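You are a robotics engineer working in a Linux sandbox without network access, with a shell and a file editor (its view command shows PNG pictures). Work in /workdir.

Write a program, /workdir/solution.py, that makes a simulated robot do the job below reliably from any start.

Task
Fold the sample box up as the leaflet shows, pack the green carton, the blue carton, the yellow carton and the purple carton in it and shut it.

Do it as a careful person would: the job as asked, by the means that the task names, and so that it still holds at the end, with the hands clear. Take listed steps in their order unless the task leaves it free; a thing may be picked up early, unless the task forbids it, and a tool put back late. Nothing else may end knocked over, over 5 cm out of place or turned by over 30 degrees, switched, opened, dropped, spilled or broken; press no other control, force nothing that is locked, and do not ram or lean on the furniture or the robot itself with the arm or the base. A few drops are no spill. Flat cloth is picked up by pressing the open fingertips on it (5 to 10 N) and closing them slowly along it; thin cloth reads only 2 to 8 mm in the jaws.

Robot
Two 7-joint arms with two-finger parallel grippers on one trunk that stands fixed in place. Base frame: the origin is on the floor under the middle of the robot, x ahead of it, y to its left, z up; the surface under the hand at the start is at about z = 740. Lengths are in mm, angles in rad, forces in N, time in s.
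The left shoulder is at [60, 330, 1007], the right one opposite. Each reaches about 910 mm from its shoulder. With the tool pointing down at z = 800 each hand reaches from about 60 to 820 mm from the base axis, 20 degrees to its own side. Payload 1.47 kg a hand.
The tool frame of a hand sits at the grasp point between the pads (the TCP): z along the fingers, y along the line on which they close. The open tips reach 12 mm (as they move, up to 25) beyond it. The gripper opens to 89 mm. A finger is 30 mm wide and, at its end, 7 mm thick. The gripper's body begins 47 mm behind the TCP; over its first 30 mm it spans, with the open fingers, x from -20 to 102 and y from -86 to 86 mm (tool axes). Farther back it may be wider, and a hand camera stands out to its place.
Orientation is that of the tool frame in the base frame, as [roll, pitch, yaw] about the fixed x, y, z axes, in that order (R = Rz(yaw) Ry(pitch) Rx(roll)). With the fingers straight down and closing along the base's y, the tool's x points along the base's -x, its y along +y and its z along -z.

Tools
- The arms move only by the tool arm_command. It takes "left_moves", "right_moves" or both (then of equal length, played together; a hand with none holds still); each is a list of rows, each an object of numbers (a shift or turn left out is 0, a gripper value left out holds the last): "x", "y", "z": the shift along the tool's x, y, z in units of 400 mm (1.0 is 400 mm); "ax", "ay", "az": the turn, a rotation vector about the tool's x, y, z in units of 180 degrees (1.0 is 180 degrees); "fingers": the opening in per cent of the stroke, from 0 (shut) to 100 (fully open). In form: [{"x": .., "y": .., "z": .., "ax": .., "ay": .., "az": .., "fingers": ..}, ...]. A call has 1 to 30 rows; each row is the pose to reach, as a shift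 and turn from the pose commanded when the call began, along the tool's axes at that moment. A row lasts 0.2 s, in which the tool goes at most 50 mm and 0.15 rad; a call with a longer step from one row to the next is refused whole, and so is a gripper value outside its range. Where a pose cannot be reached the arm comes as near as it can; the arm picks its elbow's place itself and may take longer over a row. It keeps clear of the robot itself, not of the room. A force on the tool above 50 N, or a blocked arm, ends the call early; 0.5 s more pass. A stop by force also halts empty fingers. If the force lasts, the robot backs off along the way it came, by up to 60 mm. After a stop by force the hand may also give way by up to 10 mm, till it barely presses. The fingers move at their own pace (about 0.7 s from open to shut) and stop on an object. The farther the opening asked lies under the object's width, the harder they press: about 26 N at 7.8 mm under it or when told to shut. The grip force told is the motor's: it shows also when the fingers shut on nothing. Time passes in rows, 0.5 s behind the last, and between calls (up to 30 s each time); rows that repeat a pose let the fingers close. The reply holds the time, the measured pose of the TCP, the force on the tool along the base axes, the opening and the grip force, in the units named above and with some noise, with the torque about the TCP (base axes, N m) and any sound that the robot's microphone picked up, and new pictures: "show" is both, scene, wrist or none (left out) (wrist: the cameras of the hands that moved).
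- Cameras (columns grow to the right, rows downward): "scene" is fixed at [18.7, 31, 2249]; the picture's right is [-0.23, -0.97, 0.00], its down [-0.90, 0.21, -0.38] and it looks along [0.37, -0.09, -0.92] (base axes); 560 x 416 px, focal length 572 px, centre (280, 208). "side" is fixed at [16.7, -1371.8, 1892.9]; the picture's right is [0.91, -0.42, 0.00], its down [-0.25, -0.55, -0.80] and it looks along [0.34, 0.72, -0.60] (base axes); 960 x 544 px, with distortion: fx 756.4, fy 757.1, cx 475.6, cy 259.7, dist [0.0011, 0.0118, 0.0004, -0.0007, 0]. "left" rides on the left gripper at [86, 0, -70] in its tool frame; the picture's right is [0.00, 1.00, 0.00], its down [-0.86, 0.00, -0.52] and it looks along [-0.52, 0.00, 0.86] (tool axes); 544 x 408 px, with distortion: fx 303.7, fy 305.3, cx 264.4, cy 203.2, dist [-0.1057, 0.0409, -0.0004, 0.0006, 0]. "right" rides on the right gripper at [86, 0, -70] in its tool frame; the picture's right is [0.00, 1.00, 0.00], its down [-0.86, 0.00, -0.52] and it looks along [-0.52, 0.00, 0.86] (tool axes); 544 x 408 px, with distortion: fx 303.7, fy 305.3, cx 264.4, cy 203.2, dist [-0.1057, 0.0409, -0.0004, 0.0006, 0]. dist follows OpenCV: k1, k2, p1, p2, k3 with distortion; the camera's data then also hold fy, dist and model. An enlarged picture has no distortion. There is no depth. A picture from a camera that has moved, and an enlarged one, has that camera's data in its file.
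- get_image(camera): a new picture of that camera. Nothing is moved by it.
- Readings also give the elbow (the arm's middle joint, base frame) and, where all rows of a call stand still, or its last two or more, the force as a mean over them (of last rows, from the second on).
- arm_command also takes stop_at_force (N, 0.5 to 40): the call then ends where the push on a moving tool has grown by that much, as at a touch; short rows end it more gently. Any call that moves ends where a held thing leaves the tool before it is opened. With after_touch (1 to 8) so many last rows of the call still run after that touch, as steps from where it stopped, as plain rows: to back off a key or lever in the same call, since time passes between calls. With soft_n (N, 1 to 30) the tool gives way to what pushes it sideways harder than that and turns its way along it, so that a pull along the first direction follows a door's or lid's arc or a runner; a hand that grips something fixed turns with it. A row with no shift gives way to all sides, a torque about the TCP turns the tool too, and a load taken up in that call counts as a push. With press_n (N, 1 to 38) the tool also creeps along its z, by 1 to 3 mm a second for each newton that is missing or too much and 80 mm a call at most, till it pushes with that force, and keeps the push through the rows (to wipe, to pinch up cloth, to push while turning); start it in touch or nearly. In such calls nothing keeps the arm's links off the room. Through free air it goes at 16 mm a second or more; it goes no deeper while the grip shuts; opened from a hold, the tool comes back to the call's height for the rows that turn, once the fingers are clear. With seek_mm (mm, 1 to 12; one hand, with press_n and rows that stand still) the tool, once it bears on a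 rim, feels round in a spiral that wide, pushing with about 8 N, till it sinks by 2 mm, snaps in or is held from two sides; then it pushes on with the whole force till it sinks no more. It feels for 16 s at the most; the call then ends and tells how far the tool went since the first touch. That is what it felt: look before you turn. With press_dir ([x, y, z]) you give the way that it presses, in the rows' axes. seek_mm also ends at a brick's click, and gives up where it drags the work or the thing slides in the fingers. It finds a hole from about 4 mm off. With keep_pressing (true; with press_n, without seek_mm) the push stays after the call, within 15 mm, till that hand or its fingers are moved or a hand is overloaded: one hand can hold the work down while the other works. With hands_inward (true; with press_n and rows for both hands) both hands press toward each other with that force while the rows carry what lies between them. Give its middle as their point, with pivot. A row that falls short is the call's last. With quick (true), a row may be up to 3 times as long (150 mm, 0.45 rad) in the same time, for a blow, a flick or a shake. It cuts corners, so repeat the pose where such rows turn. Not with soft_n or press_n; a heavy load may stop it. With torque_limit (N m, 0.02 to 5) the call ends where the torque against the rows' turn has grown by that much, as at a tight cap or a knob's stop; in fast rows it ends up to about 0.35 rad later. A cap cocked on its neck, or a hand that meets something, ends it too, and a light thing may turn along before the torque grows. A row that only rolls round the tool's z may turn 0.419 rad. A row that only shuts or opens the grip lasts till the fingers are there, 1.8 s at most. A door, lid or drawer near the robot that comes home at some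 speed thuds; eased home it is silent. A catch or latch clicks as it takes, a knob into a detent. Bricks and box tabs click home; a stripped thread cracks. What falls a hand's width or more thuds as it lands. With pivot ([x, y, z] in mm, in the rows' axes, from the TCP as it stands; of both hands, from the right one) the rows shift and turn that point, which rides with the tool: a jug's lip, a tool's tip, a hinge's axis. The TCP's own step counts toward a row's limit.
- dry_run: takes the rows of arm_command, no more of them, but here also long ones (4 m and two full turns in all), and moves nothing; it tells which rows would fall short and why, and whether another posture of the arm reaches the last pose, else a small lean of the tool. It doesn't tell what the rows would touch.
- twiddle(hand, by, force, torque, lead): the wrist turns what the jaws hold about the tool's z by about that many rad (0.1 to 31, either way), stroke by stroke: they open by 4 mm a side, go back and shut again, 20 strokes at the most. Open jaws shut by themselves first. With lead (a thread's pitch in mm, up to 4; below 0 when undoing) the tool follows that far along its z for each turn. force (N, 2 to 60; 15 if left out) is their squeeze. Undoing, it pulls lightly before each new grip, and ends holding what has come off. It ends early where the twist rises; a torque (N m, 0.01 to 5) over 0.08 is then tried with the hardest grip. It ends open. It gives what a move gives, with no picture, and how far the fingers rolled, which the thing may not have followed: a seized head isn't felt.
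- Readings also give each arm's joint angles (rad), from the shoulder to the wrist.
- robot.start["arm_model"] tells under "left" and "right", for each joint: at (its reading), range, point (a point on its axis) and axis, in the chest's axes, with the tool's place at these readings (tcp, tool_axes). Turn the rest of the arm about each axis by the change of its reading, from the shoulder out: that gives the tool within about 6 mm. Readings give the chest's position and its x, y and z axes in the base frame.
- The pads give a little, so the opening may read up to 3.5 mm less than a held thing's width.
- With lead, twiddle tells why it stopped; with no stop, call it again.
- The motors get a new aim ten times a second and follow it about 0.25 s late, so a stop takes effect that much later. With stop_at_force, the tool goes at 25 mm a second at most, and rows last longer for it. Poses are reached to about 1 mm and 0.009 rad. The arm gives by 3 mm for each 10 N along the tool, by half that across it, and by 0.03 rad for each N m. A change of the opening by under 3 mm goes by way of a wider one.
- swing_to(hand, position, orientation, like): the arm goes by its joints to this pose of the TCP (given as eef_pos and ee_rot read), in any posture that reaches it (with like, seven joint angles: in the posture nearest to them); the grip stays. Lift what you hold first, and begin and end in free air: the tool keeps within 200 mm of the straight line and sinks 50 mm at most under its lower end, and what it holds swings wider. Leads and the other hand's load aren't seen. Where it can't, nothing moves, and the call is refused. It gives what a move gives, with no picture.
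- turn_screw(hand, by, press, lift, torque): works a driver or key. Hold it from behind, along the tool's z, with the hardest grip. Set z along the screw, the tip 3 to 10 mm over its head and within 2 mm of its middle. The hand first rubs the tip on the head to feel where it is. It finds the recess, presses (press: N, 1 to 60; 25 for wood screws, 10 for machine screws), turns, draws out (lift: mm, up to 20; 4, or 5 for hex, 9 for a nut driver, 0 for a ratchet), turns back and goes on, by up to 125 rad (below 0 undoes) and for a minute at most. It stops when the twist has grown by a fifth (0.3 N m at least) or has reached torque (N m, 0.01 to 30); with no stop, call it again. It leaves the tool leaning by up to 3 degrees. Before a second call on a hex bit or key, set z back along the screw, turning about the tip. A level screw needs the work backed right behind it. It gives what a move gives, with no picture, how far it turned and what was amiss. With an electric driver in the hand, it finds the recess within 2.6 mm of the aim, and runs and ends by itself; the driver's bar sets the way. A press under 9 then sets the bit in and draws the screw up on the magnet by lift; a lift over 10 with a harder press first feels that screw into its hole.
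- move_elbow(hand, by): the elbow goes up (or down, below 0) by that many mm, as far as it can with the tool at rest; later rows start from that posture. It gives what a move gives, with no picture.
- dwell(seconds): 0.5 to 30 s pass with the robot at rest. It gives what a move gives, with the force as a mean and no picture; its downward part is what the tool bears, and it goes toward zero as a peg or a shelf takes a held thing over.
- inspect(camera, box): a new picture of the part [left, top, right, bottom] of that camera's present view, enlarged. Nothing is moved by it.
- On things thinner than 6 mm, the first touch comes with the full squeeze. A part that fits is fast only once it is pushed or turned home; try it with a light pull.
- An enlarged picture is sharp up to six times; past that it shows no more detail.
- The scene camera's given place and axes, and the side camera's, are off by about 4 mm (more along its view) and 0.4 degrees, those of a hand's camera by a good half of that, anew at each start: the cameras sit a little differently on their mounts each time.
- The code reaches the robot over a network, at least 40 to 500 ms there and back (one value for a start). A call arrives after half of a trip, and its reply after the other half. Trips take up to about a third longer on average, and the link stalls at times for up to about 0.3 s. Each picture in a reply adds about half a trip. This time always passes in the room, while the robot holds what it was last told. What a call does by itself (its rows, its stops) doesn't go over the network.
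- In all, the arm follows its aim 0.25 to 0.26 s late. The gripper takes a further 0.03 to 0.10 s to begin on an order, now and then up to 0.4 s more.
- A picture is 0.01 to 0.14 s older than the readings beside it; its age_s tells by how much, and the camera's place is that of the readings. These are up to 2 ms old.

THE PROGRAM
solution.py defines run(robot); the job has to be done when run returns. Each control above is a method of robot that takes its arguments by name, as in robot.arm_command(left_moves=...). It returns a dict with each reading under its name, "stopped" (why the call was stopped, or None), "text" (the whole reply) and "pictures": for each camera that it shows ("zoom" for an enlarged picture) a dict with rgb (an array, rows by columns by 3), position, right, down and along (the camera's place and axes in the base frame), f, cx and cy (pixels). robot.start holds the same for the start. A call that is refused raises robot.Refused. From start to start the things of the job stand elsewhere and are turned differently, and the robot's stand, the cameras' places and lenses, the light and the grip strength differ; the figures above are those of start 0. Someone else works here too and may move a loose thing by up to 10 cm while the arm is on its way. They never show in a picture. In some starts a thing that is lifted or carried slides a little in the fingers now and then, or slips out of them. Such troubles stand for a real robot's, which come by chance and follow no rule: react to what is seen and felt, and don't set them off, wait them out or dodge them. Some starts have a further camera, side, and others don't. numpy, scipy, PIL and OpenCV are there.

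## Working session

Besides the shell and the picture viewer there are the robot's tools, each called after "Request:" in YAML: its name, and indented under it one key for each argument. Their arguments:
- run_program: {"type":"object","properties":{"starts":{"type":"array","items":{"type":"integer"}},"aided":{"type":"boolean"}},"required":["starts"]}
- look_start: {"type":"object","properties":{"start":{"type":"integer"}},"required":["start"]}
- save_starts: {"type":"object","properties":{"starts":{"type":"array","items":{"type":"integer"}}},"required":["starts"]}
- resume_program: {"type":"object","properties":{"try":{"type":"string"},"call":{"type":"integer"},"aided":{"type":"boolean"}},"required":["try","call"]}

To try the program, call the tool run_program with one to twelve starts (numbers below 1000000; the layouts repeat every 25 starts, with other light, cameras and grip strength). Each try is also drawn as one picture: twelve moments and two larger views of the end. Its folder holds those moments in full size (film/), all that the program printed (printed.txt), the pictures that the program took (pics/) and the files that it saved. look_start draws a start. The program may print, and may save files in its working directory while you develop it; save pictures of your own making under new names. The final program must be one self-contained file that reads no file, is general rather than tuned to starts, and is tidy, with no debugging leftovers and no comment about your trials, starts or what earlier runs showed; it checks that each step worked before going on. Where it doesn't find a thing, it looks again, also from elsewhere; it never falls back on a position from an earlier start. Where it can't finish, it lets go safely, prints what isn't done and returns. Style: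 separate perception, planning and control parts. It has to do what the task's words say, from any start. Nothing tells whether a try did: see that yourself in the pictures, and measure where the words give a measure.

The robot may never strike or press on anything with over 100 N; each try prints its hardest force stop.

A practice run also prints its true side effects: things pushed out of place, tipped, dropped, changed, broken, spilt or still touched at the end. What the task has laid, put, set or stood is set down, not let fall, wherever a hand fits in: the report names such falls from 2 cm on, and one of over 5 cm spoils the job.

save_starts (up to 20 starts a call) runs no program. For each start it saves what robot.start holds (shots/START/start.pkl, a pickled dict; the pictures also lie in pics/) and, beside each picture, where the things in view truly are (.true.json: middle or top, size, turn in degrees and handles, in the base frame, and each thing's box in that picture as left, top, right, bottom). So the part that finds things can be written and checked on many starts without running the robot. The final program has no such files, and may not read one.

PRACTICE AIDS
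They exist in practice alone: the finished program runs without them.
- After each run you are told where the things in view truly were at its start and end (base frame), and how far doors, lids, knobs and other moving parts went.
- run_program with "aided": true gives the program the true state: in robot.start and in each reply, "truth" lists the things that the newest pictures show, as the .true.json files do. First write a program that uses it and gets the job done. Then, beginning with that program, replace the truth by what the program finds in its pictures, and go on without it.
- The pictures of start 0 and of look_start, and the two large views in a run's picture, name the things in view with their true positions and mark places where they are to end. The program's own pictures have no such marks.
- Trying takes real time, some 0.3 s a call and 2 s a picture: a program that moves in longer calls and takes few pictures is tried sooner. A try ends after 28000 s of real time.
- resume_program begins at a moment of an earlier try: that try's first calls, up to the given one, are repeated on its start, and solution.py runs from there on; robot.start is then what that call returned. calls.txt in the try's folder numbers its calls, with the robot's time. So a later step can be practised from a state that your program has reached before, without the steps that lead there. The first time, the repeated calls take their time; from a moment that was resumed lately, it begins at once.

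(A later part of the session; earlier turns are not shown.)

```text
truly, at the start (base frame, mm): sample box middle [509.0, 2.0, 742.0], turned 87.0 degrees; green carton middle [382.0, 224.0, 750.0], turned 72.0 degrees; sample box inside top [508.0, 2.0, 743.0], turned 87.0 degrees; blue carton middle [493.0, 257.0, 750.0], turned -120.0 degrees; yellow carton middle [569.0, -295.0, 750.0], turned 54.0 degrees; purple carton middle [478.0, -194.0, 750.0], turned -120.0 degrees; sample box right side middle [516.0, 126.0, 742.0], turned to -0.0 degrees (shut 90.0, open 0.0); sample box right back ear middle [440.0, 130.0, 742.0], turned to 0.0 degrees (shut 90.0, open 0.0); sample box right front ear middle [593.0, 122.0, 742.0], turned to -0.0 degrees (shut 90.0, open 0.0); sample box right lid wing middle [365.0, 125.0, 742.0], turned to 0.0 degrees (shut 90.0, open 0.0); sample box left back ear middle [427.0, -117.0, 742.0], turned to 0.0 degrees (shut 90.0, open 0.0); sample box left side middle [503.0, -122.0, 742.0], turned to -0.0 degrees (shut 90.0, open 0.0); sample box left lid wing middle [353.0, -104.0, 742.0], turned to 0.0 degrees (shut 90.0, open 0.0); sample box back wall middle [433.0, 7.0, 742.0], turned to -0.0 degrees (shut 90.0, open 0.0); sample box left front ear middle [579.0, -126.0, 742.0], turned to -0.0 degrees (shut 90.0, open 0.0); sample box front wall middle [586.0, -2.0, 742.0], turned to -0.0 degrees (shut 90.0, open 0.0)
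truly, at the end (base frame, mm): sample box middle [401.0, -20.0, 741.0], turned -92.0 degrees; green carton middle [429.0, 24.0, 753.0], turned -2.0 degrees; sample box inside top [403.0, -20.0, 743.0], turned -92.0 degrees; blue carton middle [384.0, 29.0, 753.0], turned 178.0 degrees; yellow carton middle [428.0, -68.0, 753.0], turned -2.0 degrees; purple carton middle [381.0, -67.0, 753.0], turned 178.0 degrees; black plug middle [464.0, -482.0, 746.0], turned 177.0 degrees; green plug middle [427.0, -482.0, 746.0], turned 177.0 degrees; blue plug middle [501.0, -494.0, 746.0], turned 177.0 degrees; yellow plug middle [538.0, -506.0, 746.0], turned 177.0 degrees; red plug middle [390.0, -506.0, 746.0], turned 177.0 degrees; sample box right lid wing middle [402.0, -120.0, 764.0], turned to 99.9 degrees (shut 90.0, open 0.0); sample box right side middle [397.0, -126.0, 759.0], turned to 90.7 degrees (shut 90.0, open 0.0); sample box right back ear middle [452.0, -108.0, 758.0], turned to 93.6 degrees (shut 90.0, open 0.0); white plug middle [353.0, -494.0, 746.0], turned 177.0 degrees; sample box left side middle [405.0, 86.0, 759.0], turned to 91.0 degrees (shut 90.0, open 0.0)
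truly, parts that move: sample box right side turns from 90 (shut) to 0 (open) degrees: -0 at the start, -0 to 159.6 on the way, 90.7 at the end; sample box right back ear turns from 90 (shut) to 0 (open) degrees: 0 at the start, -76.3 to 171 on the way, 93.6 at the end; sample box right front ear turns from 90 (shut) to 0 (open) degrees: -0 at the start, -76.4 to 172 on the way, 89.4 at the end; sample box right lid wing turns from 90 (shut) to 0 (open) degrees: 0 at the start, 0 to 169 on the way, 99.9 at the end; sample box left back ear turns from 90 (shut) to 0 (open) degrees: 0 at the start, -76.2 to 172 on the way, 89.2 at the end; sample box left side turns from 90 (shut) to 0 (open) degrees: -0 at the start, -0 to 159.6 on the way, 91 at the end; sample box left lid wing turns from 90 (shut) to 0 (open) degrees: 0 at the start, 0 to 167.4 on the way, 98.9 at the end; sample box back wall turns from 90 (shut) to 0 (open) degrees: -0 at the start, -0 to 90.9 on the way, 86.4 at the end
The box is folded, packed and shut.

start 107: the program ran to its end; ended at 804 s after 376 calls; force stops 0; side effects: none; picture: runs/065_start107/film.png
truly, at the start (base frame, mm): sample box middle [591.0, 56.0, 742.0], turned 109.0 degrees; green carton middle [636.0, 253.0, 750.0], turned -13.0 degrees; sample box inside top [590.0, 56.0, 743.0], turned 109.0 degrees; blue carton middle [477.0, 309.0, 750.0], turned 62.0 degrees; yellow carton middle [491.0, -198.0, 750.0], turned 11.0 degrees; purple carton middle [729.0, -213.0, 750.0], turned -141.0 degrees; sample box right back ear middle [480.0, 149.0, 742.0], turned to 0.0 degrees (shut 90.0, open 0.0); sample box right side middle [552.0, 174.0, 742.0], turned to -0.0 degrees (shut 90.0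, open 0.0); sample box right lid wing middle [412.0, 117.0, 742.0], turned to 0.0 degrees (shut 90.0, open 0.0); sample box right front ear middle [625.0, 198.0, 742.0], turned to -0.0 degrees (shut 90.0, open 0.0); sample box left lid wing middle [485.0, -100.0, 742.0], turned to 0.0 degrees (shut 90.0, open 0.0); sample box back wall middle [519.0, 32.0, 742.0], turned to -0.0 degrees (shut 90.0, open 0.0); sample box left back ear middle [559.0, -85.0, 742.0], turned to 0.0 degrees (shut 90.0, open 0.0); sample box lid flap middle [387.0, -13.0, 742.0], turned to -0.0 degrees (shut 90.0, open 0.0); sample box lid middle [451.0, 9.0, 742.0], turned to 0.0 degrees (shut 90.0, open 0.0); sample box front wall middle [664.0, 81.0, 742.0], turned to -0.0 degrees (shut 90.0, open 0.0)
truly, at the end (base frame, mm): sample box middle [479.0, -14.0, 741.0], turned -92.0 degrees; green carton middle [509.0, 32.0, 753.0], turned 178.0 degrees; sample box inside top [480.0, -14.0, 743.0], turned -92.0 degrees; blue carton middle [462.0, 34.0, 753.0], turned -2.0 degrees; yellow carton middle [504.0, -63.0, 753.0], turned -2.0 degrees; purple carton middle [456.0, -61.0, 753.0], turned 178.0 degrees; green plug middle [527.0, -482.0, 746.0], turned 177.0 degrees; white plug middle [453.0, -494.0, 746.0], turned 177.0 degrees; black plug middle [564.0, -482.0, 746.0], turned 177.0 degrees; red plug middle [490.0, -506.0, 746.0], turned 177.0 degrees; sample box right side middle [474.0, -120.0, 759.0], turned to 90.4 degrees (shut 90.0, open 0.0); sample box right lid wing middle [479.0, -114.0, 764.0], turned to 99.5 degrees (shut 90.0, open 0.0); blue plug middle [601.0, -494.0, 746.0], turned 177.0 degrees; sample box right back ear middle [530.0, -102.0, 759.0], turned to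 91.5 degrees (shut 90.0, open 0.0); sample box left side middle [483.0, 92.0, 759.0], turned to 90.8 degrees (shut 90.0, open 0.0); sample box left lid wing middle [487.0, 86.0, 764.0], turned to 98.6 degrees (shut 90.0, open 0.0)
truly, parts that move: sample box right back ear turns from 90 (shut) to 0 (open) degrees: 0 at the start, -73.9 to 172 on the way, 91.5 at the end; sample box right side turns from 90 (shut) to 0 (open) degrees: -0 at the start, -0 to 158.9 on the way, 90.4 at the end; sample box right lid wing turns from 90 (shut) to 0 (open) degrees: 0 at the start, 0 to 168.7 on the way, 99.5 at the end; sample box right front ear turns from 90 (shut) to 0 (open) degrees: -0 at the start, -74 to 170.7 on the way, 89.4 at the end; sample box left lid wing turns from 90 (shut) to 0 (open) degrees: 0 at the start, 0 to 168.4 on the way, 98.6 at the end; sample box back wall turns from 90 (shut) to 0 (open) degrees: -0 at the start, -0 to 90.8 on the way, 86.4 at the end; sample box left back ear turns from 90 (shut) to 0 (open) degrees: 0 at the start, -74.9 to 168.8 on the way, 91.7 at the end; sample box lid flap turns from 90 (shut) to 0 (open) degrees: -0 at the start, -10.3 to 114.6 on the way, 85.2 at the end
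The box is folded, packed and shut.

start 108: the program ran to its end; ended at 804 s after 314 calls; force stops 0; side effects: none; picture: runs/065_start108/film.png
truly, at the start (base frame, mm): sample box middle [444.0, 73.0, 741.0], turned -71.0 degrees; green carton middle [402.0, 367.0, 750.0], turned 86.0 degrees; sample box inside top [445.0, 74.0, 743.0], turned -71.0 degrees; blue carton middle [546.0, 334.0, 750.0], turned -12.0 degrees; yellow carton middle [351.0, -163.0, 750.0], turned 176.0 degrees; purple carton middle [544.0, -171.0, 750.0], turned 76.0 degrees; sample box right front ear middle [412.0, -69.0, 741.0], turned to 0.0 degrees (shut 90.0, open 0.0); sample box left side middle [403.0, 191.0, 741.0], turned to 0.0 degrees (shut 90.0, open 0.0); sample box right side middle [484.0, -44.0, 741.0], turned to 0.0 degrees (shut 90.0, open 0.0); sample box left back ear middle [475.0, 215.0, 741.0], turned to 0.0 degrees (shut 90.0, open 0.0); sample box left front ear middle [331.0, 165.0, 741.0], turned to 0.0 degrees (shut 90.0, open 0.0); sample box inner wall middle [332.0, 35.0, 741.0], turned to 0.0 degrees (shut 90.0, open 0.0); sample box wall top middle [352.0, 41.0, 741.0], turned to -0.0 degrees (shut 90.0, open 0.0); sample box front wall middle [371.0, 48.0, 741.0], turned to -0.0 degrees (shut 90.0, open 0.0); sample box left lid wing middle [549.0, 231.0, 741.0], turned to 0.0 degrees (shut 90.0, open 0.0); sample box right back ear middle [556.0, -19.0, 741.0], turned to 0.0 degrees (shut 90.0, open 0.0)
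truly, at the end (base frame, mm): sample box middle [397.0, -21.0, 741.0], turned -91.0 degrees; green carton middle [423.0, 26.0, 753.0], turned -1.0 degrees; sample box inside top [399.0, -21.0, 743.0], turned -91.0 degrees; blue carton middle [377.0, 27.0, 753.0], turned -1.0 degrees; yellow carton middle [424.0, -68.0, 753.0], turned -1.0 degrees; purple carton middle [377.0, -68.0, 753.0], turned -1.0 degrees; black plug middle [464.0, -432.0, 746.0], turned 177.0 degrees; blue plug middle [501.0, -444.0, 746.0], turned 177.0 degrees; green plug middle [427.0, -432.0, 746.0], turned 177.0 degrees; yellow plug middle [538.0, -456.0, 746.0], turned 177.0 degrees; red plug middle [390.0, -456.0, 746.0], turned 177.0 degrees; white plug middle [353.0, -444.0, 746.0], turned 177.0 degrees; sample box right side middle [396.0, -127.0, 759.0], turned to 90.8 degrees (shut 90.0, open 0.0); sample box right lid wing middle [401.0, -120.0, 764.0], turned to 101.9 degrees (shut 90.0, open 0.0); sample box right back ear middle [451.0, -108.0, 758.0], turned to 92.0 degrees (shut 90.0, open 0.0); sample box left side middle [399.0, 85.0, 759.0], turned to 90.7 degrees (shut 90.0, open 0.0)
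truly, parts that move: sample box right front ear turns from 90 (shut) to 0 (open) degrees: 0 at the start, -75.9 to 172 on the way, 89.4 at the end; sample box left side turns from 90 (shut) to 0 (open) degrees: 0 at the start, 0 to 159.9 on the way, 90.7 at the end; sample box right side turns from 90 (shut) to 0 (open) degrees: 0 at the start, 0 to 159.5 on the way, 90.8 at the end; sample box left back ear turns from 90 (shut) to 0 (open) degrees: 0 at the start, -77.1 to 172 on the way, 89.2 at the end; sample box left front ear turns from 90 (shut) to 0 (open) degrees: 0 at the start, -77.1 to 172 on the way, 89.4 at the end; sample box inner wall turns from 90 (shut) to 0 (open) degrees: 0 at the start, -0.1 to 110.9 on the way, 87.2 at the end; sample box wall top turns from 90 (shut) to 0 (open) degrees: -0 at the start, -0 to 98.5 on the way, 91.7 at the end; sample box front wall turns from 90 (shut) to 0 (open) degrees: -0 at the start, -0 to 92 on the way, 89.1 at the end
The box is folded, packed and shut.

start 109: the program ran to its end; ended at 849 s after 365 calls; force stops 0; side effects: none; picture: runs/065_start109/film.png
truly, at the start (base frame, mm): sample box middle [533.0, -64.0, 742.0], turned -6.0 degrees; green carton middle [462.0, 305.0, 750.0], turned -125.0 degrees; sample box inside top [533.0, -63.0, 743.0], turned -6.0 degrees; blue carton middle [299.0, 86.0, 750.0], turned 61.0 degrees; yellow carton middle [401.0, -208.0, 750.0], turned 83.0 degrees; purple carton middle [510.0, -222.0, 750.0], turned -107.0 degrees; sample box left front ear middle [401.0, -127.0, 742.0], turned to -0.0 degrees (shut 90.0, open 0.0); sample box inner wall middle [519.0, -181.0, 742.0], turned to 0.0 degrees (shut 90.0, open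 0.0); sample box wall top middle [522.0, -161.0, 742.0], turned to 0.0 degrees (shut 90.0, open 0.0); sample box front wall middle [524.0, -140.0, 742.0], turned to -0.0 degrees (shut 90.0, open 0.0); sample box left side middle [409.0, -50.0, 742.0], turned to -0.0 degrees (shut 90.0, open 0.0); sample box left lid wing middle [436.0, 98.0, 742.0], turned to 0.0 degrees (shut 90.0, open 0.0); sample box left back ear middle [418.0, 25.0, 742.0], turned to 0.0 degrees (shut 90.0, open 0.0); sample box lid middle [549.0, 83.0, 742.0], turned to 0.0 degrees (shut 90.0, open 0.0); sample box lid flap middle [557.0, 150.0, 742.0], turned to -0.0 degrees (shut 90.0, open 0.0); sample box back wall middle [541.0, 12.0, 742.0], turned to -0.0 degrees (shut 90.0, open 0.0)
truly, at the end (base frame, mm): sample box middle [363.0, -20.0, 741.0], turned -93.0 degrees; green carton middle [394.0, 25.0, 753.0], turned 176.0 degrees; sample box inside top [365.0, -20.0, 743.0], turned -93.0 degrees; blue carton middle [346.0, 29.0, 753.0], turned -4.0 degrees; yellow carton middle [385.0, -66.0, 753.0], turned -3.0 degrees; purple carton middle [339.0, -65.0, 753.0], turned 177.0 degrees; blue plug middle [451.0, -494.0, 746.0], turned 177.0 degrees; black plug middle [414.0, -482.0, 746.0], turned 177.0 degrees; yellow plug middle [488.0, -506.0, 746.0], turned 177.0 degrees; green plug middle [377.0, -482.0, 746.0], turned 177.0 degrees; sample box right back ear middle [412.0, -109.0, 759.0], turned to 92.7 degrees (shut 90.0, open 0.0); sample box right lid wing middle [362.0, -120.0, 764.0], turned to 100.7 degrees (shut 90.0, open 0.0); red plug middle [340.0, -506.0, 746.0], turned 177.0 degrees; sample box right side middle [356.0, -126.0, 759.0], turned to 90.3 degrees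 (shut 90.0, open 0.0); white plug middle [303.0, -494.0, 746.0], turned 177.0 degrees; sample box left side middle [369.0, 86.0, 759.0], turned to 90.3 degrees (shut 90.0, open 0.0)
truly, parts that move: sample box left front ear turns from 90 (shut) to 0 (open) degrees: -0 at the start, -77.1 to 172 on the way, 89.4 at the end; sample box inner wall turns from 90 (shut) to 0 (open) degrees: 0 at the start, -0.1 to 110.9 on the way, 89.5 at the end; sample box wall top turns from 90 (shut) to 0 (open) degrees: 0 at the start, 0 to 98.5 on the way, 89.4 at the end; sample box front wall turns from 90 (shut) to 0 (open) degrees: -0 at the start, -0 to 91.9 on the way, 89.1 at the end; sample box left side turns from 90 (shut) to 0 (open) degrees: -0 at the start, -0 to 159.9 on the way, 90.3 at the end; sample box left lid wing turns from 90 (shut) to 0 (open) degrees: 0 at the start, 0 to 169.2 on the way, 100 at the end; sample box left back ear turns from 90 (shut) to 0 (open) degrees: 0 at the start, -77.1 to 171.4 on the way, 89.2 at the end; sample box lid turns from 90 (shut) to 0 (open) degrees: 0 at the start, -0.1 to 94 on the way, 94 at the end
The box is folded, packed and shut.

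start 110: the program ran to its end; ended at 706 s after 317 calls; force stops 0; side effects: none; picture: runs/065_start110/film.png
truly, at the start (base frame, mm): sample box middle [545.0, -47.0, 742.0], turned -74.0 degrees; green carton middle [560.0, 207.0, 750.0], turned 161.0 degrees; sample box inside top [546.0, -46.0, 743.0], turned -74.0 degrees; blue carton middle [579.0, 323.0, 750.0], turned 61.0 degrees; yellow carton middle [533.0, -317.0, 750.0], turned -98.0 degrees; purple carton middle [627.0, -213.0, 750.0], turned 114.0 degrees; sample box left front ear middle [436.0, 50.0, 742.0], turned to -0.0 degrees (shut 90.0, open 0.0); sample box left side middle [510.0, 72.0, 742.0], turned to -0.0 degrees (shut 90.0, open 0.0); sample box right front ear middle [506.0, -187.0, 742.0], turned to -0.0 degrees (shut 90.0, open 0.0); sample box left back ear middle [583.0, 94.0, 742.0], turned to 0.0 degrees (shut 90.0, open 0.0); sample box inner wall middle [432.0, -80.0, 742.0], turned to 0.0 degrees (shut 90.0, open 0.0); sample box right side middle [580.0, -166.0, 742.0], turned to -0.0 degrees (shut 90.0, open 0.0); sample box wall top middle [451.0, -74.0, 742.0], turned to 0.0 degrees (shut 90.0, open 0.0); sample box front wall middle [471.0, -68.0, 742.0], turned to -0.0 degrees (shut 90.0, open 0.0); sample box left lid wing middle [657.0, 106.0, 742.0], turned to 0.0 degrees (shut 90.0, open 0.0); green plug middle [477.0, -482.0, 746.0], turned 177.0 degrees
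truly, at the end (base frame, mm): sample box middle [439.0, -15.0, 741.0], turned -93.0 degrees; green carton middle [467.0, 31.0, 753.0], turned -3.0 degrees; sample box inside top [441.0, -15.0, 743.0], turned -93.0 degrees; blue carton middle [421.0, 33.0, 753.0], turned -3.0 degrees; yellow carton middle [465.0, -63.0, 753.0], turned 177.0 degrees; purple carton middle [418.0, -61.0, 753.0], turned -3.0 degrees; green plug middle [477.0, -482.0, 746.0], turned 177.0 degrees; black plug middle [514.0, -482.0, 746.0], turned 177.0 degrees; blue plug middle [551.0, -494.0, 746.0], turned 177.0 degrees; red plug middle [440.0, -506.0, 746.0], turned 177.0 degrees; white plug middle [403.0, -494.0, 746.0], turned 177.0 degrees; yellow plug middle [588.0, -506.0, 746.0], turned 177.0 degrees; sample box right side middle [434.0, -122.0, 759.0], turned to 90.1 degrees (shut 90.0, open 0.0); sample box right lid wing middle [439.0, -115.0, 763.0], turned to 100.6 degrees (shut 90.0, open 0.0); sample box right back ear middle [490.0, -104.0, 759.0], turned to 92.3 degrees (shut 90.0, open 0.0); sample box left side middle [445.0, 91.0, 759.0], turned to 90.2 degrees (shut 90.0, open 0.0)
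truly, parts that move: sample box left front ear turns from 90 (shut) to 0 (open) degrees: -0 at the start, -74.1 to 172 on the way, 89.4 at the end; sample box left side turns from 90 (shut) to 0 (open) degrees: -0 at the start, -0 to 158.9 on the way, 90.2 at the end; sample box right front ear turns from 90 (shut) to 0 (open) degrees: -0 at the start, -76.8 to 170.6 on the way, 89.4 at the end; sample box left back ear turns from 90 (shut) to 0 (open) degrees: 0 at the start, -74.1 to 171.2 on the way, 89.2 at the end; sample box inner wall turns from 90 (shut) to 0 (open) degrees: 0 at the start, -0.3 to 111 on the way, 89.5 at the end; sample box right side turns from 90 (shut) to 0 (open) degrees: -0 at the start, -0 to 159.8 on the way, 90.1 at the end; sample box wall top turns from 90 (shut) to 0 (open) degrees: 0 at the start, -0.2 to 98.5 on the way, 89.3 at the end; sample box front wall turns from 90 (shut) to 0 (open) degrees: -0 at the start, -0 to 91.9 on the way, 89.1 at the end
The box is folded, packed and shut.

start 111: the program ran to its end; ended at 626 s after 295 calls; force stops 0; side effects: none; picture: runs/065_start111/film.png
truly, at the start (base frame, mm): sample box middle [469.0, 33.0, 741.0], turned -87.0 degrees; green carton middle [609.0, 268.0, 750.0], turned 91.0 degrees; sample box inside top [471.0, 33.0, 743.0], turned -87.0 degrees; blue carton middle [501.0, 304.0, 750.0], turned -3.0 degrees; yellow carton middle [682.0, -224.0, 750.0], turned -24.0 degrees; purple carton middle [582.0, -298.0, 750.0], turned -108.0 degrees; sample box left side middle [463.0, 157.0, 741.0], turned to 0.0 degrees (shut 90.0, open 0.0); sample box left front ear middle [387.0, 153.0, 741.0], turned to 0.0 degrees (shut 90.0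, open 0.0); sample box left back ear middle [539.0, 160.0, 741.0], turned to 0.0 degrees (shut 90.0, open 0.0); sample box right front ear middle [398.0, -94.0, 741.0], turned to 0.0 degrees (shut 90.0, open 0.0); sample box right side middle [475.0, -91.0, 741.0], turned to 0.0 degrees (shut 90.0, open 0.0); sample box left lid wing middle [614.0, 154.0, 741.0], turned to 0.0 degrees (shut 90.0, open 0.0); sample box right back ear middle [551.0, -87.0, 741.0], turned to 0.0 degrees (shut 90.0, open 0.0); sample box front wall middle [392.0, 29.0, 741.0], turned to -0.0 degrees (shut 90.0, open 0.0); sample box wall top middle [372.0, 28.0, 741.0], turned to -0.0 degrees (shut 90.0, open 0.0); sample box back wall middle [546.0, 36.0, 741.0], turned to -0.0 degrees (shut 90.0, open 0.0)
truly, at the end (base frame, mm): sample box middle [401.0, -15.0, 741.0], turned -94.0 degrees; green carton middle [433.0, 32.0, 753.0], turned -4.0 degrees; sample box inside top [403.0, -15.0, 743.0], turned -94.0 degrees; blue carton middle [383.0, 34.0, 753.0], turned -4.0 degrees; yellow carton middle [428.0, -66.0, 753.0], turned 176.0 degrees; purple carton middle [379.0, -59.0, 753.0], turned 177.0 degrees; black plug middle [464.0, -482.0, 746.0], turned 177.0 degrees; green plug middle [427.0, -482.0, 746.0], turned 177.0 degrees; blue plug middle [501.0, -494.0, 746.0], turned 177.0 degrees; yellow plug middle [538.0, -506.0, 746.0], turned 177.0 degrees; red plug middle [390.0, -506.0, 746.0], turned 177.0 degrees; white plug middle [353.0, -494.0, 746.0], turned 177.0 degrees; sample box right side middle [394.0, -121.0, 759.0], turned to 90.9 degrees (shut 90.0, open 0.0); sample box right back ear middle [451.0, -104.0, 758.0], turned to 91.3 degrees (shut 90.0, open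 0.0); sample box right lid wing middle [400.0, -115.0, 764.0], turned to 101.5 degrees (shut 90.0, open 0.0); sample box left side middle [407.0, 91.0, 759.0], turned to 90.8 degrees (shut 90.0, open 0.0)
truly, parts that move: sample box left side turns from 90 (shut) to 0 (open) degrees: 0 at the start, 0 to 159.1 on the way, 90.8 at the end; sample box left front ear turns from 90 (shut) to 0 (open) degrees: 0 at the start, -74.6 to 172 on the way, 89.4 at the end; sample box left back ear turns from 90 (shut) to 0 (open) degrees: 0 at the start, -74.6 to 172 on the way, 89.2 at the end; sample box right front ear turns from 90 (shut) to 0 (open) degrees: 0 at the start, -76.6 to 169.6 on the way, 89.4 at the end; sample box right side turns from 90 (shut) to 0 (open) degrees: 0 at the start, 0 to 159.7 on the way, 90.9 at the end; sample box left lid wing turns from 90 (shut) to 0 (open) degrees: 0 at the start, 0 to 169.9 on the way, 99.7 at the end; sample box right back ear turns from 90 (shut) to 0 (open) degrees: 0 at the start, -76.5 to 171.8 on the way, 91.3 at the end; sample box front wall turns from 90 (shut) to 0 (open) degrees: -0 at the start, -0 to 92.1 on the way, 89.1 at the end
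The box is folded, packed and shut.
```

View /workdir/runs/065_start105/film.png

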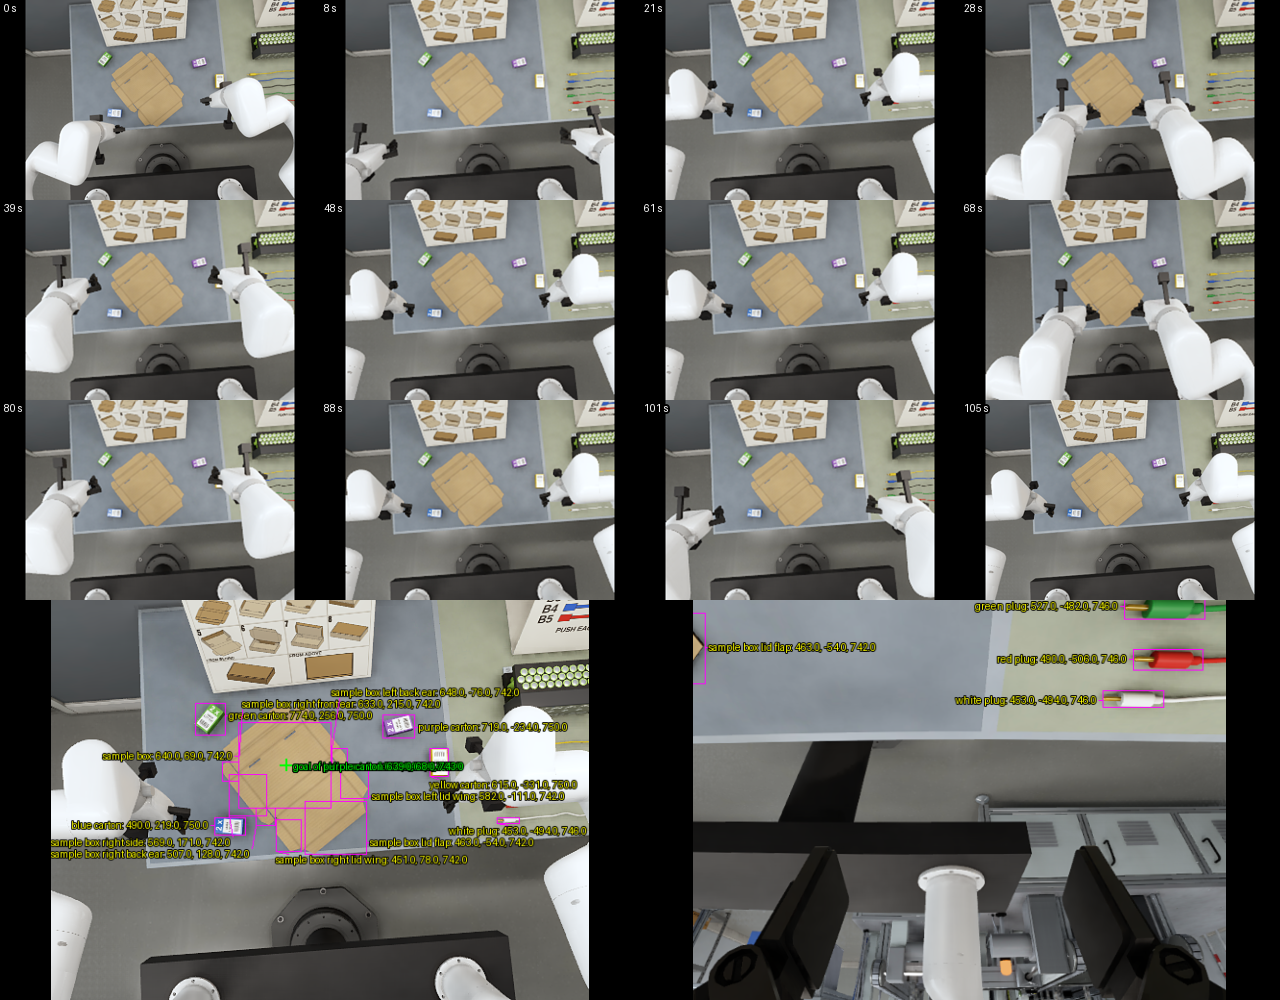

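View /workdir/runs/065_start111/film.png

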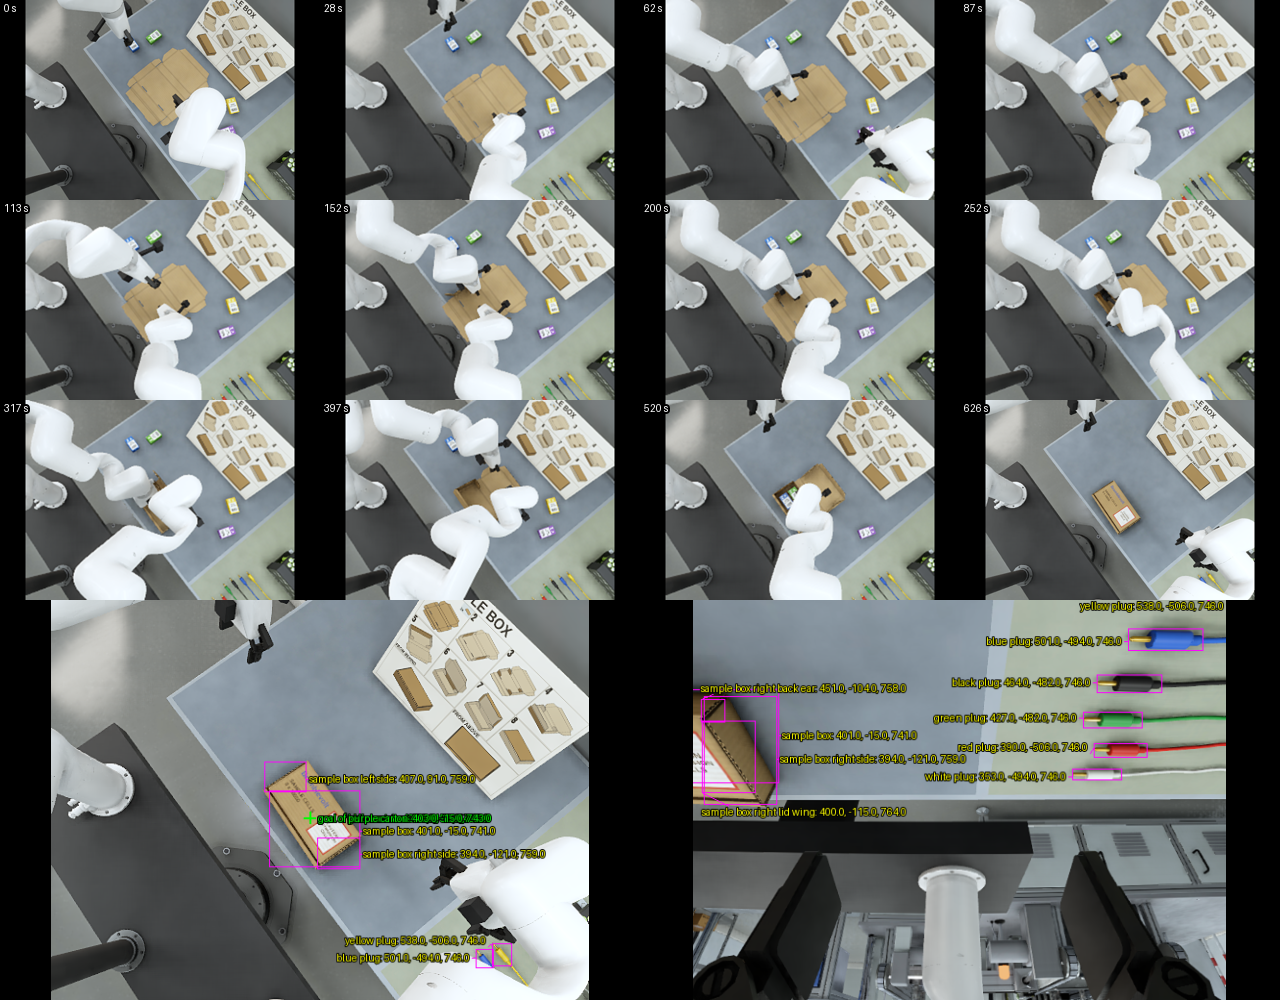

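```bash
cd /workdir; ls runs/065_start105 runs/065_start105/pics | head -60; cat dev/p6_job.py
```

```text
runs/065_start105:
calls.txt
film
film.png
pics
printed.txt
solution.py

runs/065_start105/pics:
000_left.json
000_left.png
000_right.json
000_right.png
000_scene.json
000_scene.png
000_side.json
000_side.png
005_left.json
005_left.png
006_right.json
006_right.png
008_left.json
008_left.png
009_right.json
009_right.png
012_left.json
012_left.png
013_right.json
013_right.png
015_left.json
015_left.png
016_right.json
016_right.png
020_left.json
020_left.png
021_right.json
021_right.png
023_left.json
023_left.png
024_right.json
024_right.png
027_left.json
027_left.png
028_right.json
028_right.png
030_left.json
030_left.png
031_right.json
031_right.png
035_left.json
035_left.png
036_right.json
036_right.png
038_left.json
038_left.png
039_right.json
039_right.png
042_left.json
042_left.png
043_right.json

# =============================================================================
# The job
# =============================================================================

SURVEYS = [[(430, 170, 17), (660, 170, 32)], [(340, 260, 12), (560, 280, 25)], [(520, 130, 20), (730, 240, 35)]]
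LID_PARTS = ("lid", "flap", "left wing", "right wing")
FRONT_LOCKED = {"front": 89, "top": 92, "inner": 86}
FRONT_RAISED = [{"front": a, "top": 0.8 * a, "inner": 2} for a in (50, 40, 30, 20, 10, 0)]
FRONT_CURLED = [{"front": a, "top": 56, "inner": b} for a in (52, 42, 62) for b in (30, 42)]
LID_STATES = [{"back": a, "lid": b} for a, b in ((87, 92), (85, 75), (75, 70), (62, 58), (52, 50), (45, 38), (38, 28), (28, 28),
                                                 (20, 27), (14, 26), (12, 20), (10, 15), (6, 10), (3, 5), (0, 0))]
LID_RESTING = {"back": 12, "lid": 20}
LID_LOOSE = {"back": 6, "lid": 8}


class Job:
    """What is known of the scene, and the steps. A step returns whether it is seen to be done."""

    def __init__(self, robot):
        self.hands = Folder(robot)
        self.mounts = {hand: np.zeros(6) for hand in HANDS}
        self.overview, self.bench, self.box, self.lost = [], None, None, False
        self.folds, self.cartons, self.packed, self.retaken = {}, {}, [], set()

    def steps(self):
        return [("find the box and the cartons", self.take_stock),
                ("lay the blank out at the front of the bench", self.lay_out),
                *[(f"fold the {h} side up", partial(self.fold_side, h)) for h in HANDS[::-1]],
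                *[(f"fold the {h} ears in", partial(self.fold_ears, h)) for h in HANDS],
                ("roll the front wall into its slots", self.fold_front),
                ("fold the back wall up", self.fold_back),
                ("fold the flap", self.fold_flap),
                *[(f"fold the {h} wing", partial(self.fold_wing, h)) for h in HANDS[::-1]],
                *[(f"pack the {name} carton", partial(self.pack, list(SLOTS)[:i + 1])) for i, name in enumerate(SLOTS)],
                ("shut the lid", self.shut)]

    def attempt(self, step, tries=8):
        reason, upset = "it was not seen to work", False
        for count in range(tries):
            try:
                if self.cartons and (upset or count > 1):
                    self.look_round(count)
                if step(count):
                    return
            except Setback as setback:
                reason, upset = str(setback), True
                self.hands.back_off()
        raise Trouble(reason)

    # ---- looking ----

    def picture(self, hand):
        reply = self.hands.take(self.hands.robot.get_image(camera=hand))
        return View(hand, reply["pictures"][hand], self.mounts[hand], self.hands.solids(hand))

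    def survey(self, count):
        views = []
        for x, y, tilt in SURVEYS[count % len(SURVEYS)]:
            self.hands.travel({h: gaze((x, -SIGN[h] * y, TABLE_Z), 520, tilt) for h in HANDS}, 175)
            views += [self.picture(hand) for hand in HANDS]
        return views

    def locate_box(self, views, yaws):
        frame = search_box(views, self.folds, yaws)
        seen = frame and BoxSighting(views, frame, self.folds, self.lid_slack())
        if not (seen and seen.sure):
            raise Setback("the box was not found")
        self.box, self.folds, self.lost = seen.frame, seen.folds, False

    def look_round(self, count):
        """See where the loose cartons lie now, and the box if it is lost. A carton that has tipped is laid flat."""
        self.hands.retire(*HANDS)
        if self.folds.get("back") == 0:
            self.folds.update(LID_RESTING)
        views = self.survey(count - 1)
        loose = [name for name in SLOTS if name not in self.packed]
        for name in loose:
            self.cartons[name] = self.find(views, name) or self.cartons[name]
        if self.lost:
            self.locate_box(views, self.box.yaw + np.arange(-90, 91, 3))
        for name in loose if self.folds.get("left side") else ():
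            tipped = find_tipped_carton(views, name, self.bench, self.packed_solids(), self.box)
            if tipped:
                self.lay_flat(name, *tipped)

    def find(self, views, name):
        return find_carton(views, name, self.bench, self.packed_solids())

    def find_carton_again(self, name):
        views = []
        for count in range(len(SURVEYS)):
            views += self.survey(count)
            found = self.find(views, name)
            if found:
                return found
        raise Trouble(f"the {name} carton was not found")

    def sight(self, hand, states=({},), loose=None, parts=PANELS, ahead=47, roll=15):
        """Look at the box with one hand and bring its frame and folds up to date. Returns the picture."""
        if OTHER[hand] not in self.hands.holds and not self.hands.load:
            self.hands.retire(OTHER[hand])
        target, views = self.box.to_base((0, ahead, 0)), []
        tilt = np.interp(target[0], (350, 550), (10, 22))
        for pose in (gaze(target, 360, tilt, SIGN[hand] * roll), gaze(target, 420, tilt + 10, SIGN[hand] * (roll + 8))):
            self.hands.travel({hand: pose}, self.clearance())
            views.append(self.picture(hand))
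            folds = likeliest_folds(views, self.box, [{**self.folds, **state} for state in states])
            seen = BoxSighting(views, self.box, folds, loose or {}, parts)
            if seen.sure:
                self.box, self.folds = seen.frame, seen.folds
                return views[-1]
        self.lost = True
        raise Setback("the box is not where it was")

    def glance(self, hand, *cartons):
        """Make sure, from wherever the hand is, that the box hasn't been moved."""
        if not box_shows(self.picture(hand), self.box, self.folds, [*cartons, *self.other_cartons(None)]):
            self.lost = True
            raise Setback("the box is not where it was")

    def lid_slack(self):
        return LID_LOOSE if self.folds.get("back") else {}

    def clearance(self):
        return max(90, np.vstack(list(self.box_solids()))[:, 2].max() - TABLE_Z + 25)

    def box_solids(self):
        return box_solids(self.box, self.folds).values()

    def packed_solids(self):
        return [carton_solid(slot_frame(self.box, name)) for name in self.packed]

    def other_cartons(self, name):
        return self.packed_solids() + [carton_solid(frame) for other, frame in self.cartons.items()
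                                       if other not in (name, *self.packed)]

    def standing_panels(self):
        return [solid for solid in self.box_solids() if solid[:, 2].max() > TABLE_Z + 7]

    # ---- getting ready ----

    def take_stock(self, count):
        for hand in HANDS * 2 if count == 0 else ():
            ready = Pose((380, -330 * SIGN[hand], 1100), leaning(-X, 17, X))
            if abs(heading(hand, self.hands.pose(hand))) > 30 or np.linalg.norm(self.hands.pose(hand).p - ready.p) > 20:
                self.hands.swing(hand, ready)
        self.overview = self.overview[-4:] + self.survey(count)
        self.bench = Bench(self.overview)
        self.locate_box(self.overview, range(-180, 180, 3))
        self.cartons = {name: self.find(self.overview, name) for name in SLOTS}
        if None in self.cartons.values():
            return False
        self.bench.account_for([*self.box_solids(), *self.other_cartons(None)])
        return True

    def lay_out(self, count):
        self.align()
        views = []
        for hand in HANDS:
            self.hands.retire(OTHER[hand])
            s, target = SIGN[hand], self.box.to_base(MIDDLE)
            for distance, tilt, roll, turn in ((420, 17, 0, 0), (370, 5, 0, 80), (310, 8, 20, -45)):
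                self.hands.travel({hand: gaze(target, distance + 20 * count, tilt, s * roll, s * turn)})
                views.append(self.picture(hand))
        mounts = calibrate_cameras(views, self.box)
        if not mounts:
            self.sight("right")
            return False
        self.mounts = mounts
        self.box = BoxSighting(views, self.box, {}, {}).frame
        return True

    def askew(self):
        """Whether the box lies too far from where it is worked on."""
        goal = work_frame(self.bench)
        slack = (25, 25, 10) if self.folds.get("front", 0) > 80 else (6.5, 25, 4)
        return (np.abs((self.box.x - goal.x - 1.5, self.box.y - goal.y, wrap(self.box.yaw - goal.yaw))) > slack).any()

    def slides_to(self, goal):
        if not self.askew():
            return []
        if self.folds.get("front", 0) > 80:
            return [Tow(self.box, goal)]
        return plan_drags(self.box, goal, self.bench, WALL_EDGES if self.folds.get("right side", 0) > 60 else FLAT_EDGES)

    def align(self):
        """Slide the box to where it is worked on, unless it is there; cartons in the way are put aside."""
        goal = work_frame(self.bench)
        for _ in range(8):
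            slides = self.slides_to(goal)
            zone = working_zone(self.bench, goal, [solid for slide in slides for solid in slide.swept(self.folds)])
            in_the_way = [name for name, frame in self.cartons.items() if name not in self.packed
                          and (self.bench.plan.footprint([carton_solid(frame)]) & zone).any()]
            for name in in_the_way:
                self.park(name, zone)
            if not slides:
                return
            if not in_the_way:
                self.hands.retire(*HANDS)
                self.lost = True
                (self.hands.tow if isinstance(slides[0], Tow) else self.hands.slide)(slides[0], self.clearance())
                self.box, self.lost = slides[0].frames[-1], False
            self.sight("left" if self.box.y > goal.y + 1 else "right", loose=self.lid_slack())
        raise Trouble("the box could not be brought to the front of the bench")

    # ---- folding ----

    def hold_floor(self, hand, at, axes, force, **how):
        """Hold the floor down with one hand, and see with the other where the box has come to lie."""
        self.align()
        if not self.hands.holds_at(hand, at):
            self.hands.retire(OTHER[hand])
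            self.hands.hold(hand, Hold(self.box, at, axes), force, self.clearance())
            self.sight(OTHER[hand], **how)

    def hold_tray(self, hand, y):
        self.hold_floor(hand, (35 * SIGN[hand], y), leaning(SIGN[hand] * X, 22, Y), 24)

    def lid_hold(self, hand):
        return Hold(self.box, (52 * SIGN[hand], 137), leaning(SIGN[hand] * X, 12, SIGN[hand] * X))

    def holds_lid(self, hand):
        return self.hands.holds_at(hand, self.lid_hold(hand).at)

    def hold_lid(self, hand, force):
        if not self.hands.holds:
            self.let_lid_rise()
            self.align()
        if self.holds_lid(hand):
            self.hands.bear(hand, force)
        else:
            self.hands.hold(hand, self.lid_hold(hand), force, self.clearance())
        self.folds.update(back=0, lid=0)

    def fold_up(self, hand, panel, hinge, length, radius, angle):
        out, flat = SIGN[hand] * X, self.folds.get(panel, 0) < 25
        if flat:
            self.hands.pry(hand, self.box, hinge, out, length, Y)
        self.hands.fold_over(hand, self.box, hinge, out, radius, Y, angle, 6, not flat)

    def fold_side(self, hand, count):
        side, ears = f"{hand} side", [f"{hand} back ear", f"{hand} front ear"]
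        self.hold_tray(OTHER[hand], 0)
        self.fold_up(hand, side, (106.5 * SIGN[hand], 0), 35.1, 29, 176)
        states = [{side: a, **dict.fromkeys(ears, -42 if a > 60 else 0)} for a in range(94, -1, -6)]
        self.sight(hand, states, {side: 2, **dict.fromkeys(ears, 15)})
        return self.folds[side] > 86

    def fold_ears(self, hand, count):
        def look(options):
            self.sight(hand, [dict(zip(ears, angles)) for angles in itertools.product(*options)])

        ears, angles = {f"{hand} back ear": 1, f"{hand} front ear": -1}, (91, 30, 0, -42, -75)
        self.hold_tray(OTHER[hand], 0 if hand == "left" else 20)
        if count:
            look((self.folds[ear], *angles) for ear in ears)
        jammed = [ear for ear, end in ears.items() if self.folds[ear] < 75 and not self.hands.fold_ear(hand, self.box, end)]
        self.folds[f"{hand} side"] = 89
        look(angles[ear in jammed:] for ear in ears)
        return all(self.folds[ear] > 75 for ear in ears)

    def fold_front(self, count):
        hands = self.hands
        self.hold_tray("left", 20)
        hands.bear("left", 35)
        if self.folds.get("front", 0) < 30:
            hands.raise_front(self.box)
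            self.sight("right", FRONT_RAISED, {"front": 8, "top": 15})
            if self.folds["front"] < 30:
                return False
        if hands.roll_front(self.box, self.folds.get("inner", 0) > 20):
            hands.seat_front(self.box)
        self.sight("right", [FRONT_LOCKED] + FRONT_CURLED + FRONT_RAISED, {"front": 5})
        return self.folds["front"] > 80

    def fold_back(self, count):
        hands, lid = self.hands, {"states": LID_STATES[4:], "loose": LID_LOOSE}
        self.hold_floor("left", (-30, -22), leaning(-X, 12, -X), 30, **lid)
        if lid_edge(self.folds)[1] < 65:
            hands.pry_lid(self.box, lid_edge(self.folds))
            self.sight("right", **lid)
            if lid_edge(self.folds)[1] < 65:
                return False
        if not hands.raise_back(self.box, lid_edge(self.folds)):
            hands.move({"right": hands.aim["right"].opened(60)})
            hands.move({"right": hands.aim["right"].at_least(190)})
            self.sight("right", **lid)
            return False
        self.hold_lid("left", 14)
        hands.crease_flap(self.box)
        self.folds["flap"] = 52
        return True

    def sight_lid(self, hand, panel, angles):
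        self.sight(hand, [{panel: a} for a in angles], {panel: 6}, LID_PARTS, 140, 12)

    def fold_flap(self, count):
        self.hold_lid("left", 31)
        if count:
            self.hands.fold_over("right", self.box, (35, 202.1), Y, 22, X, 118 + 10 * count, 1, True)
        self.sight_lid("right", "flap", range(92, 0, -8))
        return self.folds["flap"] > 35

    def fold_wing(self, hand, count):
        wing = f"{hand} wing"
        ready = self.holds_lid(OTHER[hand])
        self.hold_lid(OTHER[hand], 31)
        if not ready:
            self.hands.release(hand)
            self.sight_lid(hand, wing, [self.folds.get(wing, 0)])
        self.fold_up(hand, wing, (102 * SIGN[hand], 155), 27, 22, 178)
        self.sight_lid(hand, wing, range(96, -1, -6))
        return self.folds[wing] > 86

    def let_lid_rise(self):
        self.hands.retire(*HANDS)
        self.sight("right", LID_STATES[4:-1], LID_LOOSE)

    # ---- packing ----

    def in_box(self, carton):
        return bool((np.abs(self.box.from_base(carton.origin))[:2] < (105, 57)).all())

    def take_up(self, name, plan):
        """Hover over a carton, see how it lies now and pick it up. plan(carton) gives the grip and
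        the place to take it to, and these are returned."""
        for _ in range(4):
            carton = self.cartons[name]
            grip, place = plan(carton)
            self.hands.retire(OTHER[grip.hand])
            self.hands.travel({grip.hand: grip.pose(carton, 80, 18)}, self.clearance())
            view = self.picture(grip.hand)
            seen = carton_shows(view, name, carton) and (carton if self.in_box(carton) else fit_carton([view], carton))
            seen = seen or self.find([view], name)
            near = seen and math.hypot(seen.x - carton.x, seen.y - carton.y) < 12 and abs(wrap(seen.yaw - carton.yaw, 180)) < 12
            seen = seen or self.find_carton_again(name)
            self.cartons[name] = Frame(seen.x, seen.y, carton.yaw + wrap(seen.yaw - carton.yaw, 180))
            if near:
                self.hands.pick(grip, self.cartons[name], CARD * self.in_box(seen))
                return grip, place
        raise Setback(f"the {name} carton is not where it was")

    def carry(self, name, grip, goal):
        raised = lid_edge(self.folds)[1] > 15
        self.hands.carry(grip, way_round(self.box, grip, self.cartons[name], goal) if raised else [goal])

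    def park(self, name, zone):
        grip, place = self.take_up(name, lambda carton: plan_parking(
            carton, self.other_cartons(name), self.standing_panels(), self.bench, zone))
        self.carry(name, grip, place)
        if not self.hands.put(grip, place, 0, grip.gap):
            raise Setback("the place for a carton is not free")
        self.cartons[name] = place

    def packing_plan(self, name, carton):
        grips = carton_grips(carton, self.other_cartons(name) + self.standing_panels(), self.bench, (0, 180))
        return (grips[0], None) if grips else None

    def pack(self, names, count):
        """Put in whichever of these cartons is not yet in the box."""
        return all(name in self.packed or self.put_in(name) for name in names) and set(names) <= set(self.packed)

    def put_in(self, name):
        hands = self.hands
        if hands.holds or self.folds["back"] == 0:
            self.let_lid_rise()
        if self.in_box(self.cartons[name]) and self.put_straight(name):
            return True
        if self.askew():
            self.align()
        if not self.packing_plan(name, self.cartons[name]):
            self.park(name, working_zone(self.bench, self.box, []))
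        grip, _ = self.take_up(name, lambda carton: self.packing_plan(name, carton) or self.give_way(name))
        beside = self.box.to_base((210 * SIGN[grip.hand], 0, 0))
        self.carry(name, grip, Frame(*beside[:2], slot_frame(self.box, name, grip).yaw))
        self.sight(OTHER[grip.hand], loose=LID_LOOSE)
        hands.retire(OTHER[grip.hand])
        slot = slot_frame(self.box, name, grip)
        hands.carry(grip, [slot])
        self.glance(grip.hand, carton_solid(slot) + CARRY_HEIGHT * Z)
        if not hands.put(grip, slot, CARD, 6):
            raise Setback(f"the {name} carton does not go into its place")
        self.cartons[name] = slot
        return self.in_its_place(name, grip.hand)

    def put_straight(self, name):
        """See how a carton has come to lie in the box, and draw it clear if the fingers can't get round it.
        Returns whether it can stay as it is; if not, it is to be picked up and set down again."""
        hand = "left" if SLOTS[name][0] < 0 else "right"
        for _ in range(4):
            view = self.sight(hand, loose=LID_LOOSE, ahead=20, roll=8)
            seen, slot = self.find([view], name) or self.find_carton_again(name), slot_frame(self.box, name)
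            turn, shift = wrap(seen.yaw - slot.yaw, 180), slot.origin - seen.origin
            self.cartons[name] = Frame(seen.x, seen.y, slot.yaw + turn)
            free = self.packing_plan(name, seen) or not self.in_box(seen)
            if np.linalg.norm(shift) < 5 and abs(turn) < 6 and (name in self.retaken or not free):
                return self.in_its_place(name, hand)
            if free:
                self.retaken.add(name)
                return False
            self.hands.retire(hand)
            self.hands.hold(OTHER[hand], self.lid_hold(OTHER[hand]), 20, self.clearance())
            if not self.hands.draw_over(hand, self.cartons[name], shift):
                self.lay_flat(name, 90 * SIGN[hand], self.box.from_base(seen.origin)[1], True)
                return False
            self.hands.retire(*HANDS)
        raise Setback(f"the {name} carton lies awry in the box")

    def lay_flat(self, name, x, y, inside):
        self.hands.retire(*HANDS)
        self.hands.lay_flat(self.box, x, y, inside)
        self.cartons[name] = self.find_carton_again(name)

    def in_its_place(self, name, hand):
        view = self.sight(hand, loose=LID_LOOSE, ahead=20, roll=8)
        self.packed = [n for n in self.packed + [name] if carton_shows(view, n, slot_frame(self.box, n))]
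        return name in self.packed

    @staticmethod
    def give_way(name):
        raise Setback(f"the {name} carton can't be taken by its ends")

    def shut(self, count):
        if count:
            self.sight("right", LID_STATES, LID_LOOSE)
        if self.folds["back"] + self.folds["lid"] < 115:
            self.align()
        self.hands.retire(*HANDS)
        closer = Closer(self.hands, self.box, lid_edge(self.folds))
        closer.approach()
        self.glance("left")
        closer.swing_over()
        closer.back_up()
        closer.tuck()
        self.folds.update(LID_STATES[0])
        self.hands.retire("left")
        self.sight("right", LID_STATES, {"lid": 5, "back": 1}, ahead=10, roll=45)
        self.hands.retire(*HANDS)
        return self.folds["back"] + self.folds["lid"] > 174


def run(robot):
    job = Job(robot)
    steps = job.steps()
    for index, (what, step) in enumerate(steps):
        try:
            job.attempt(step)
        except Exception as trouble:
            print(f"Could not {what}: {trouble}.")
            print("Not done: " + "; ".join(text for text, _ in steps[index:]) + ".")
            with contextlib.suppress(Trouble, robot.Refused):
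                job.hands.back_off()
            return
    print("The box is folded, packed and shut.")
```

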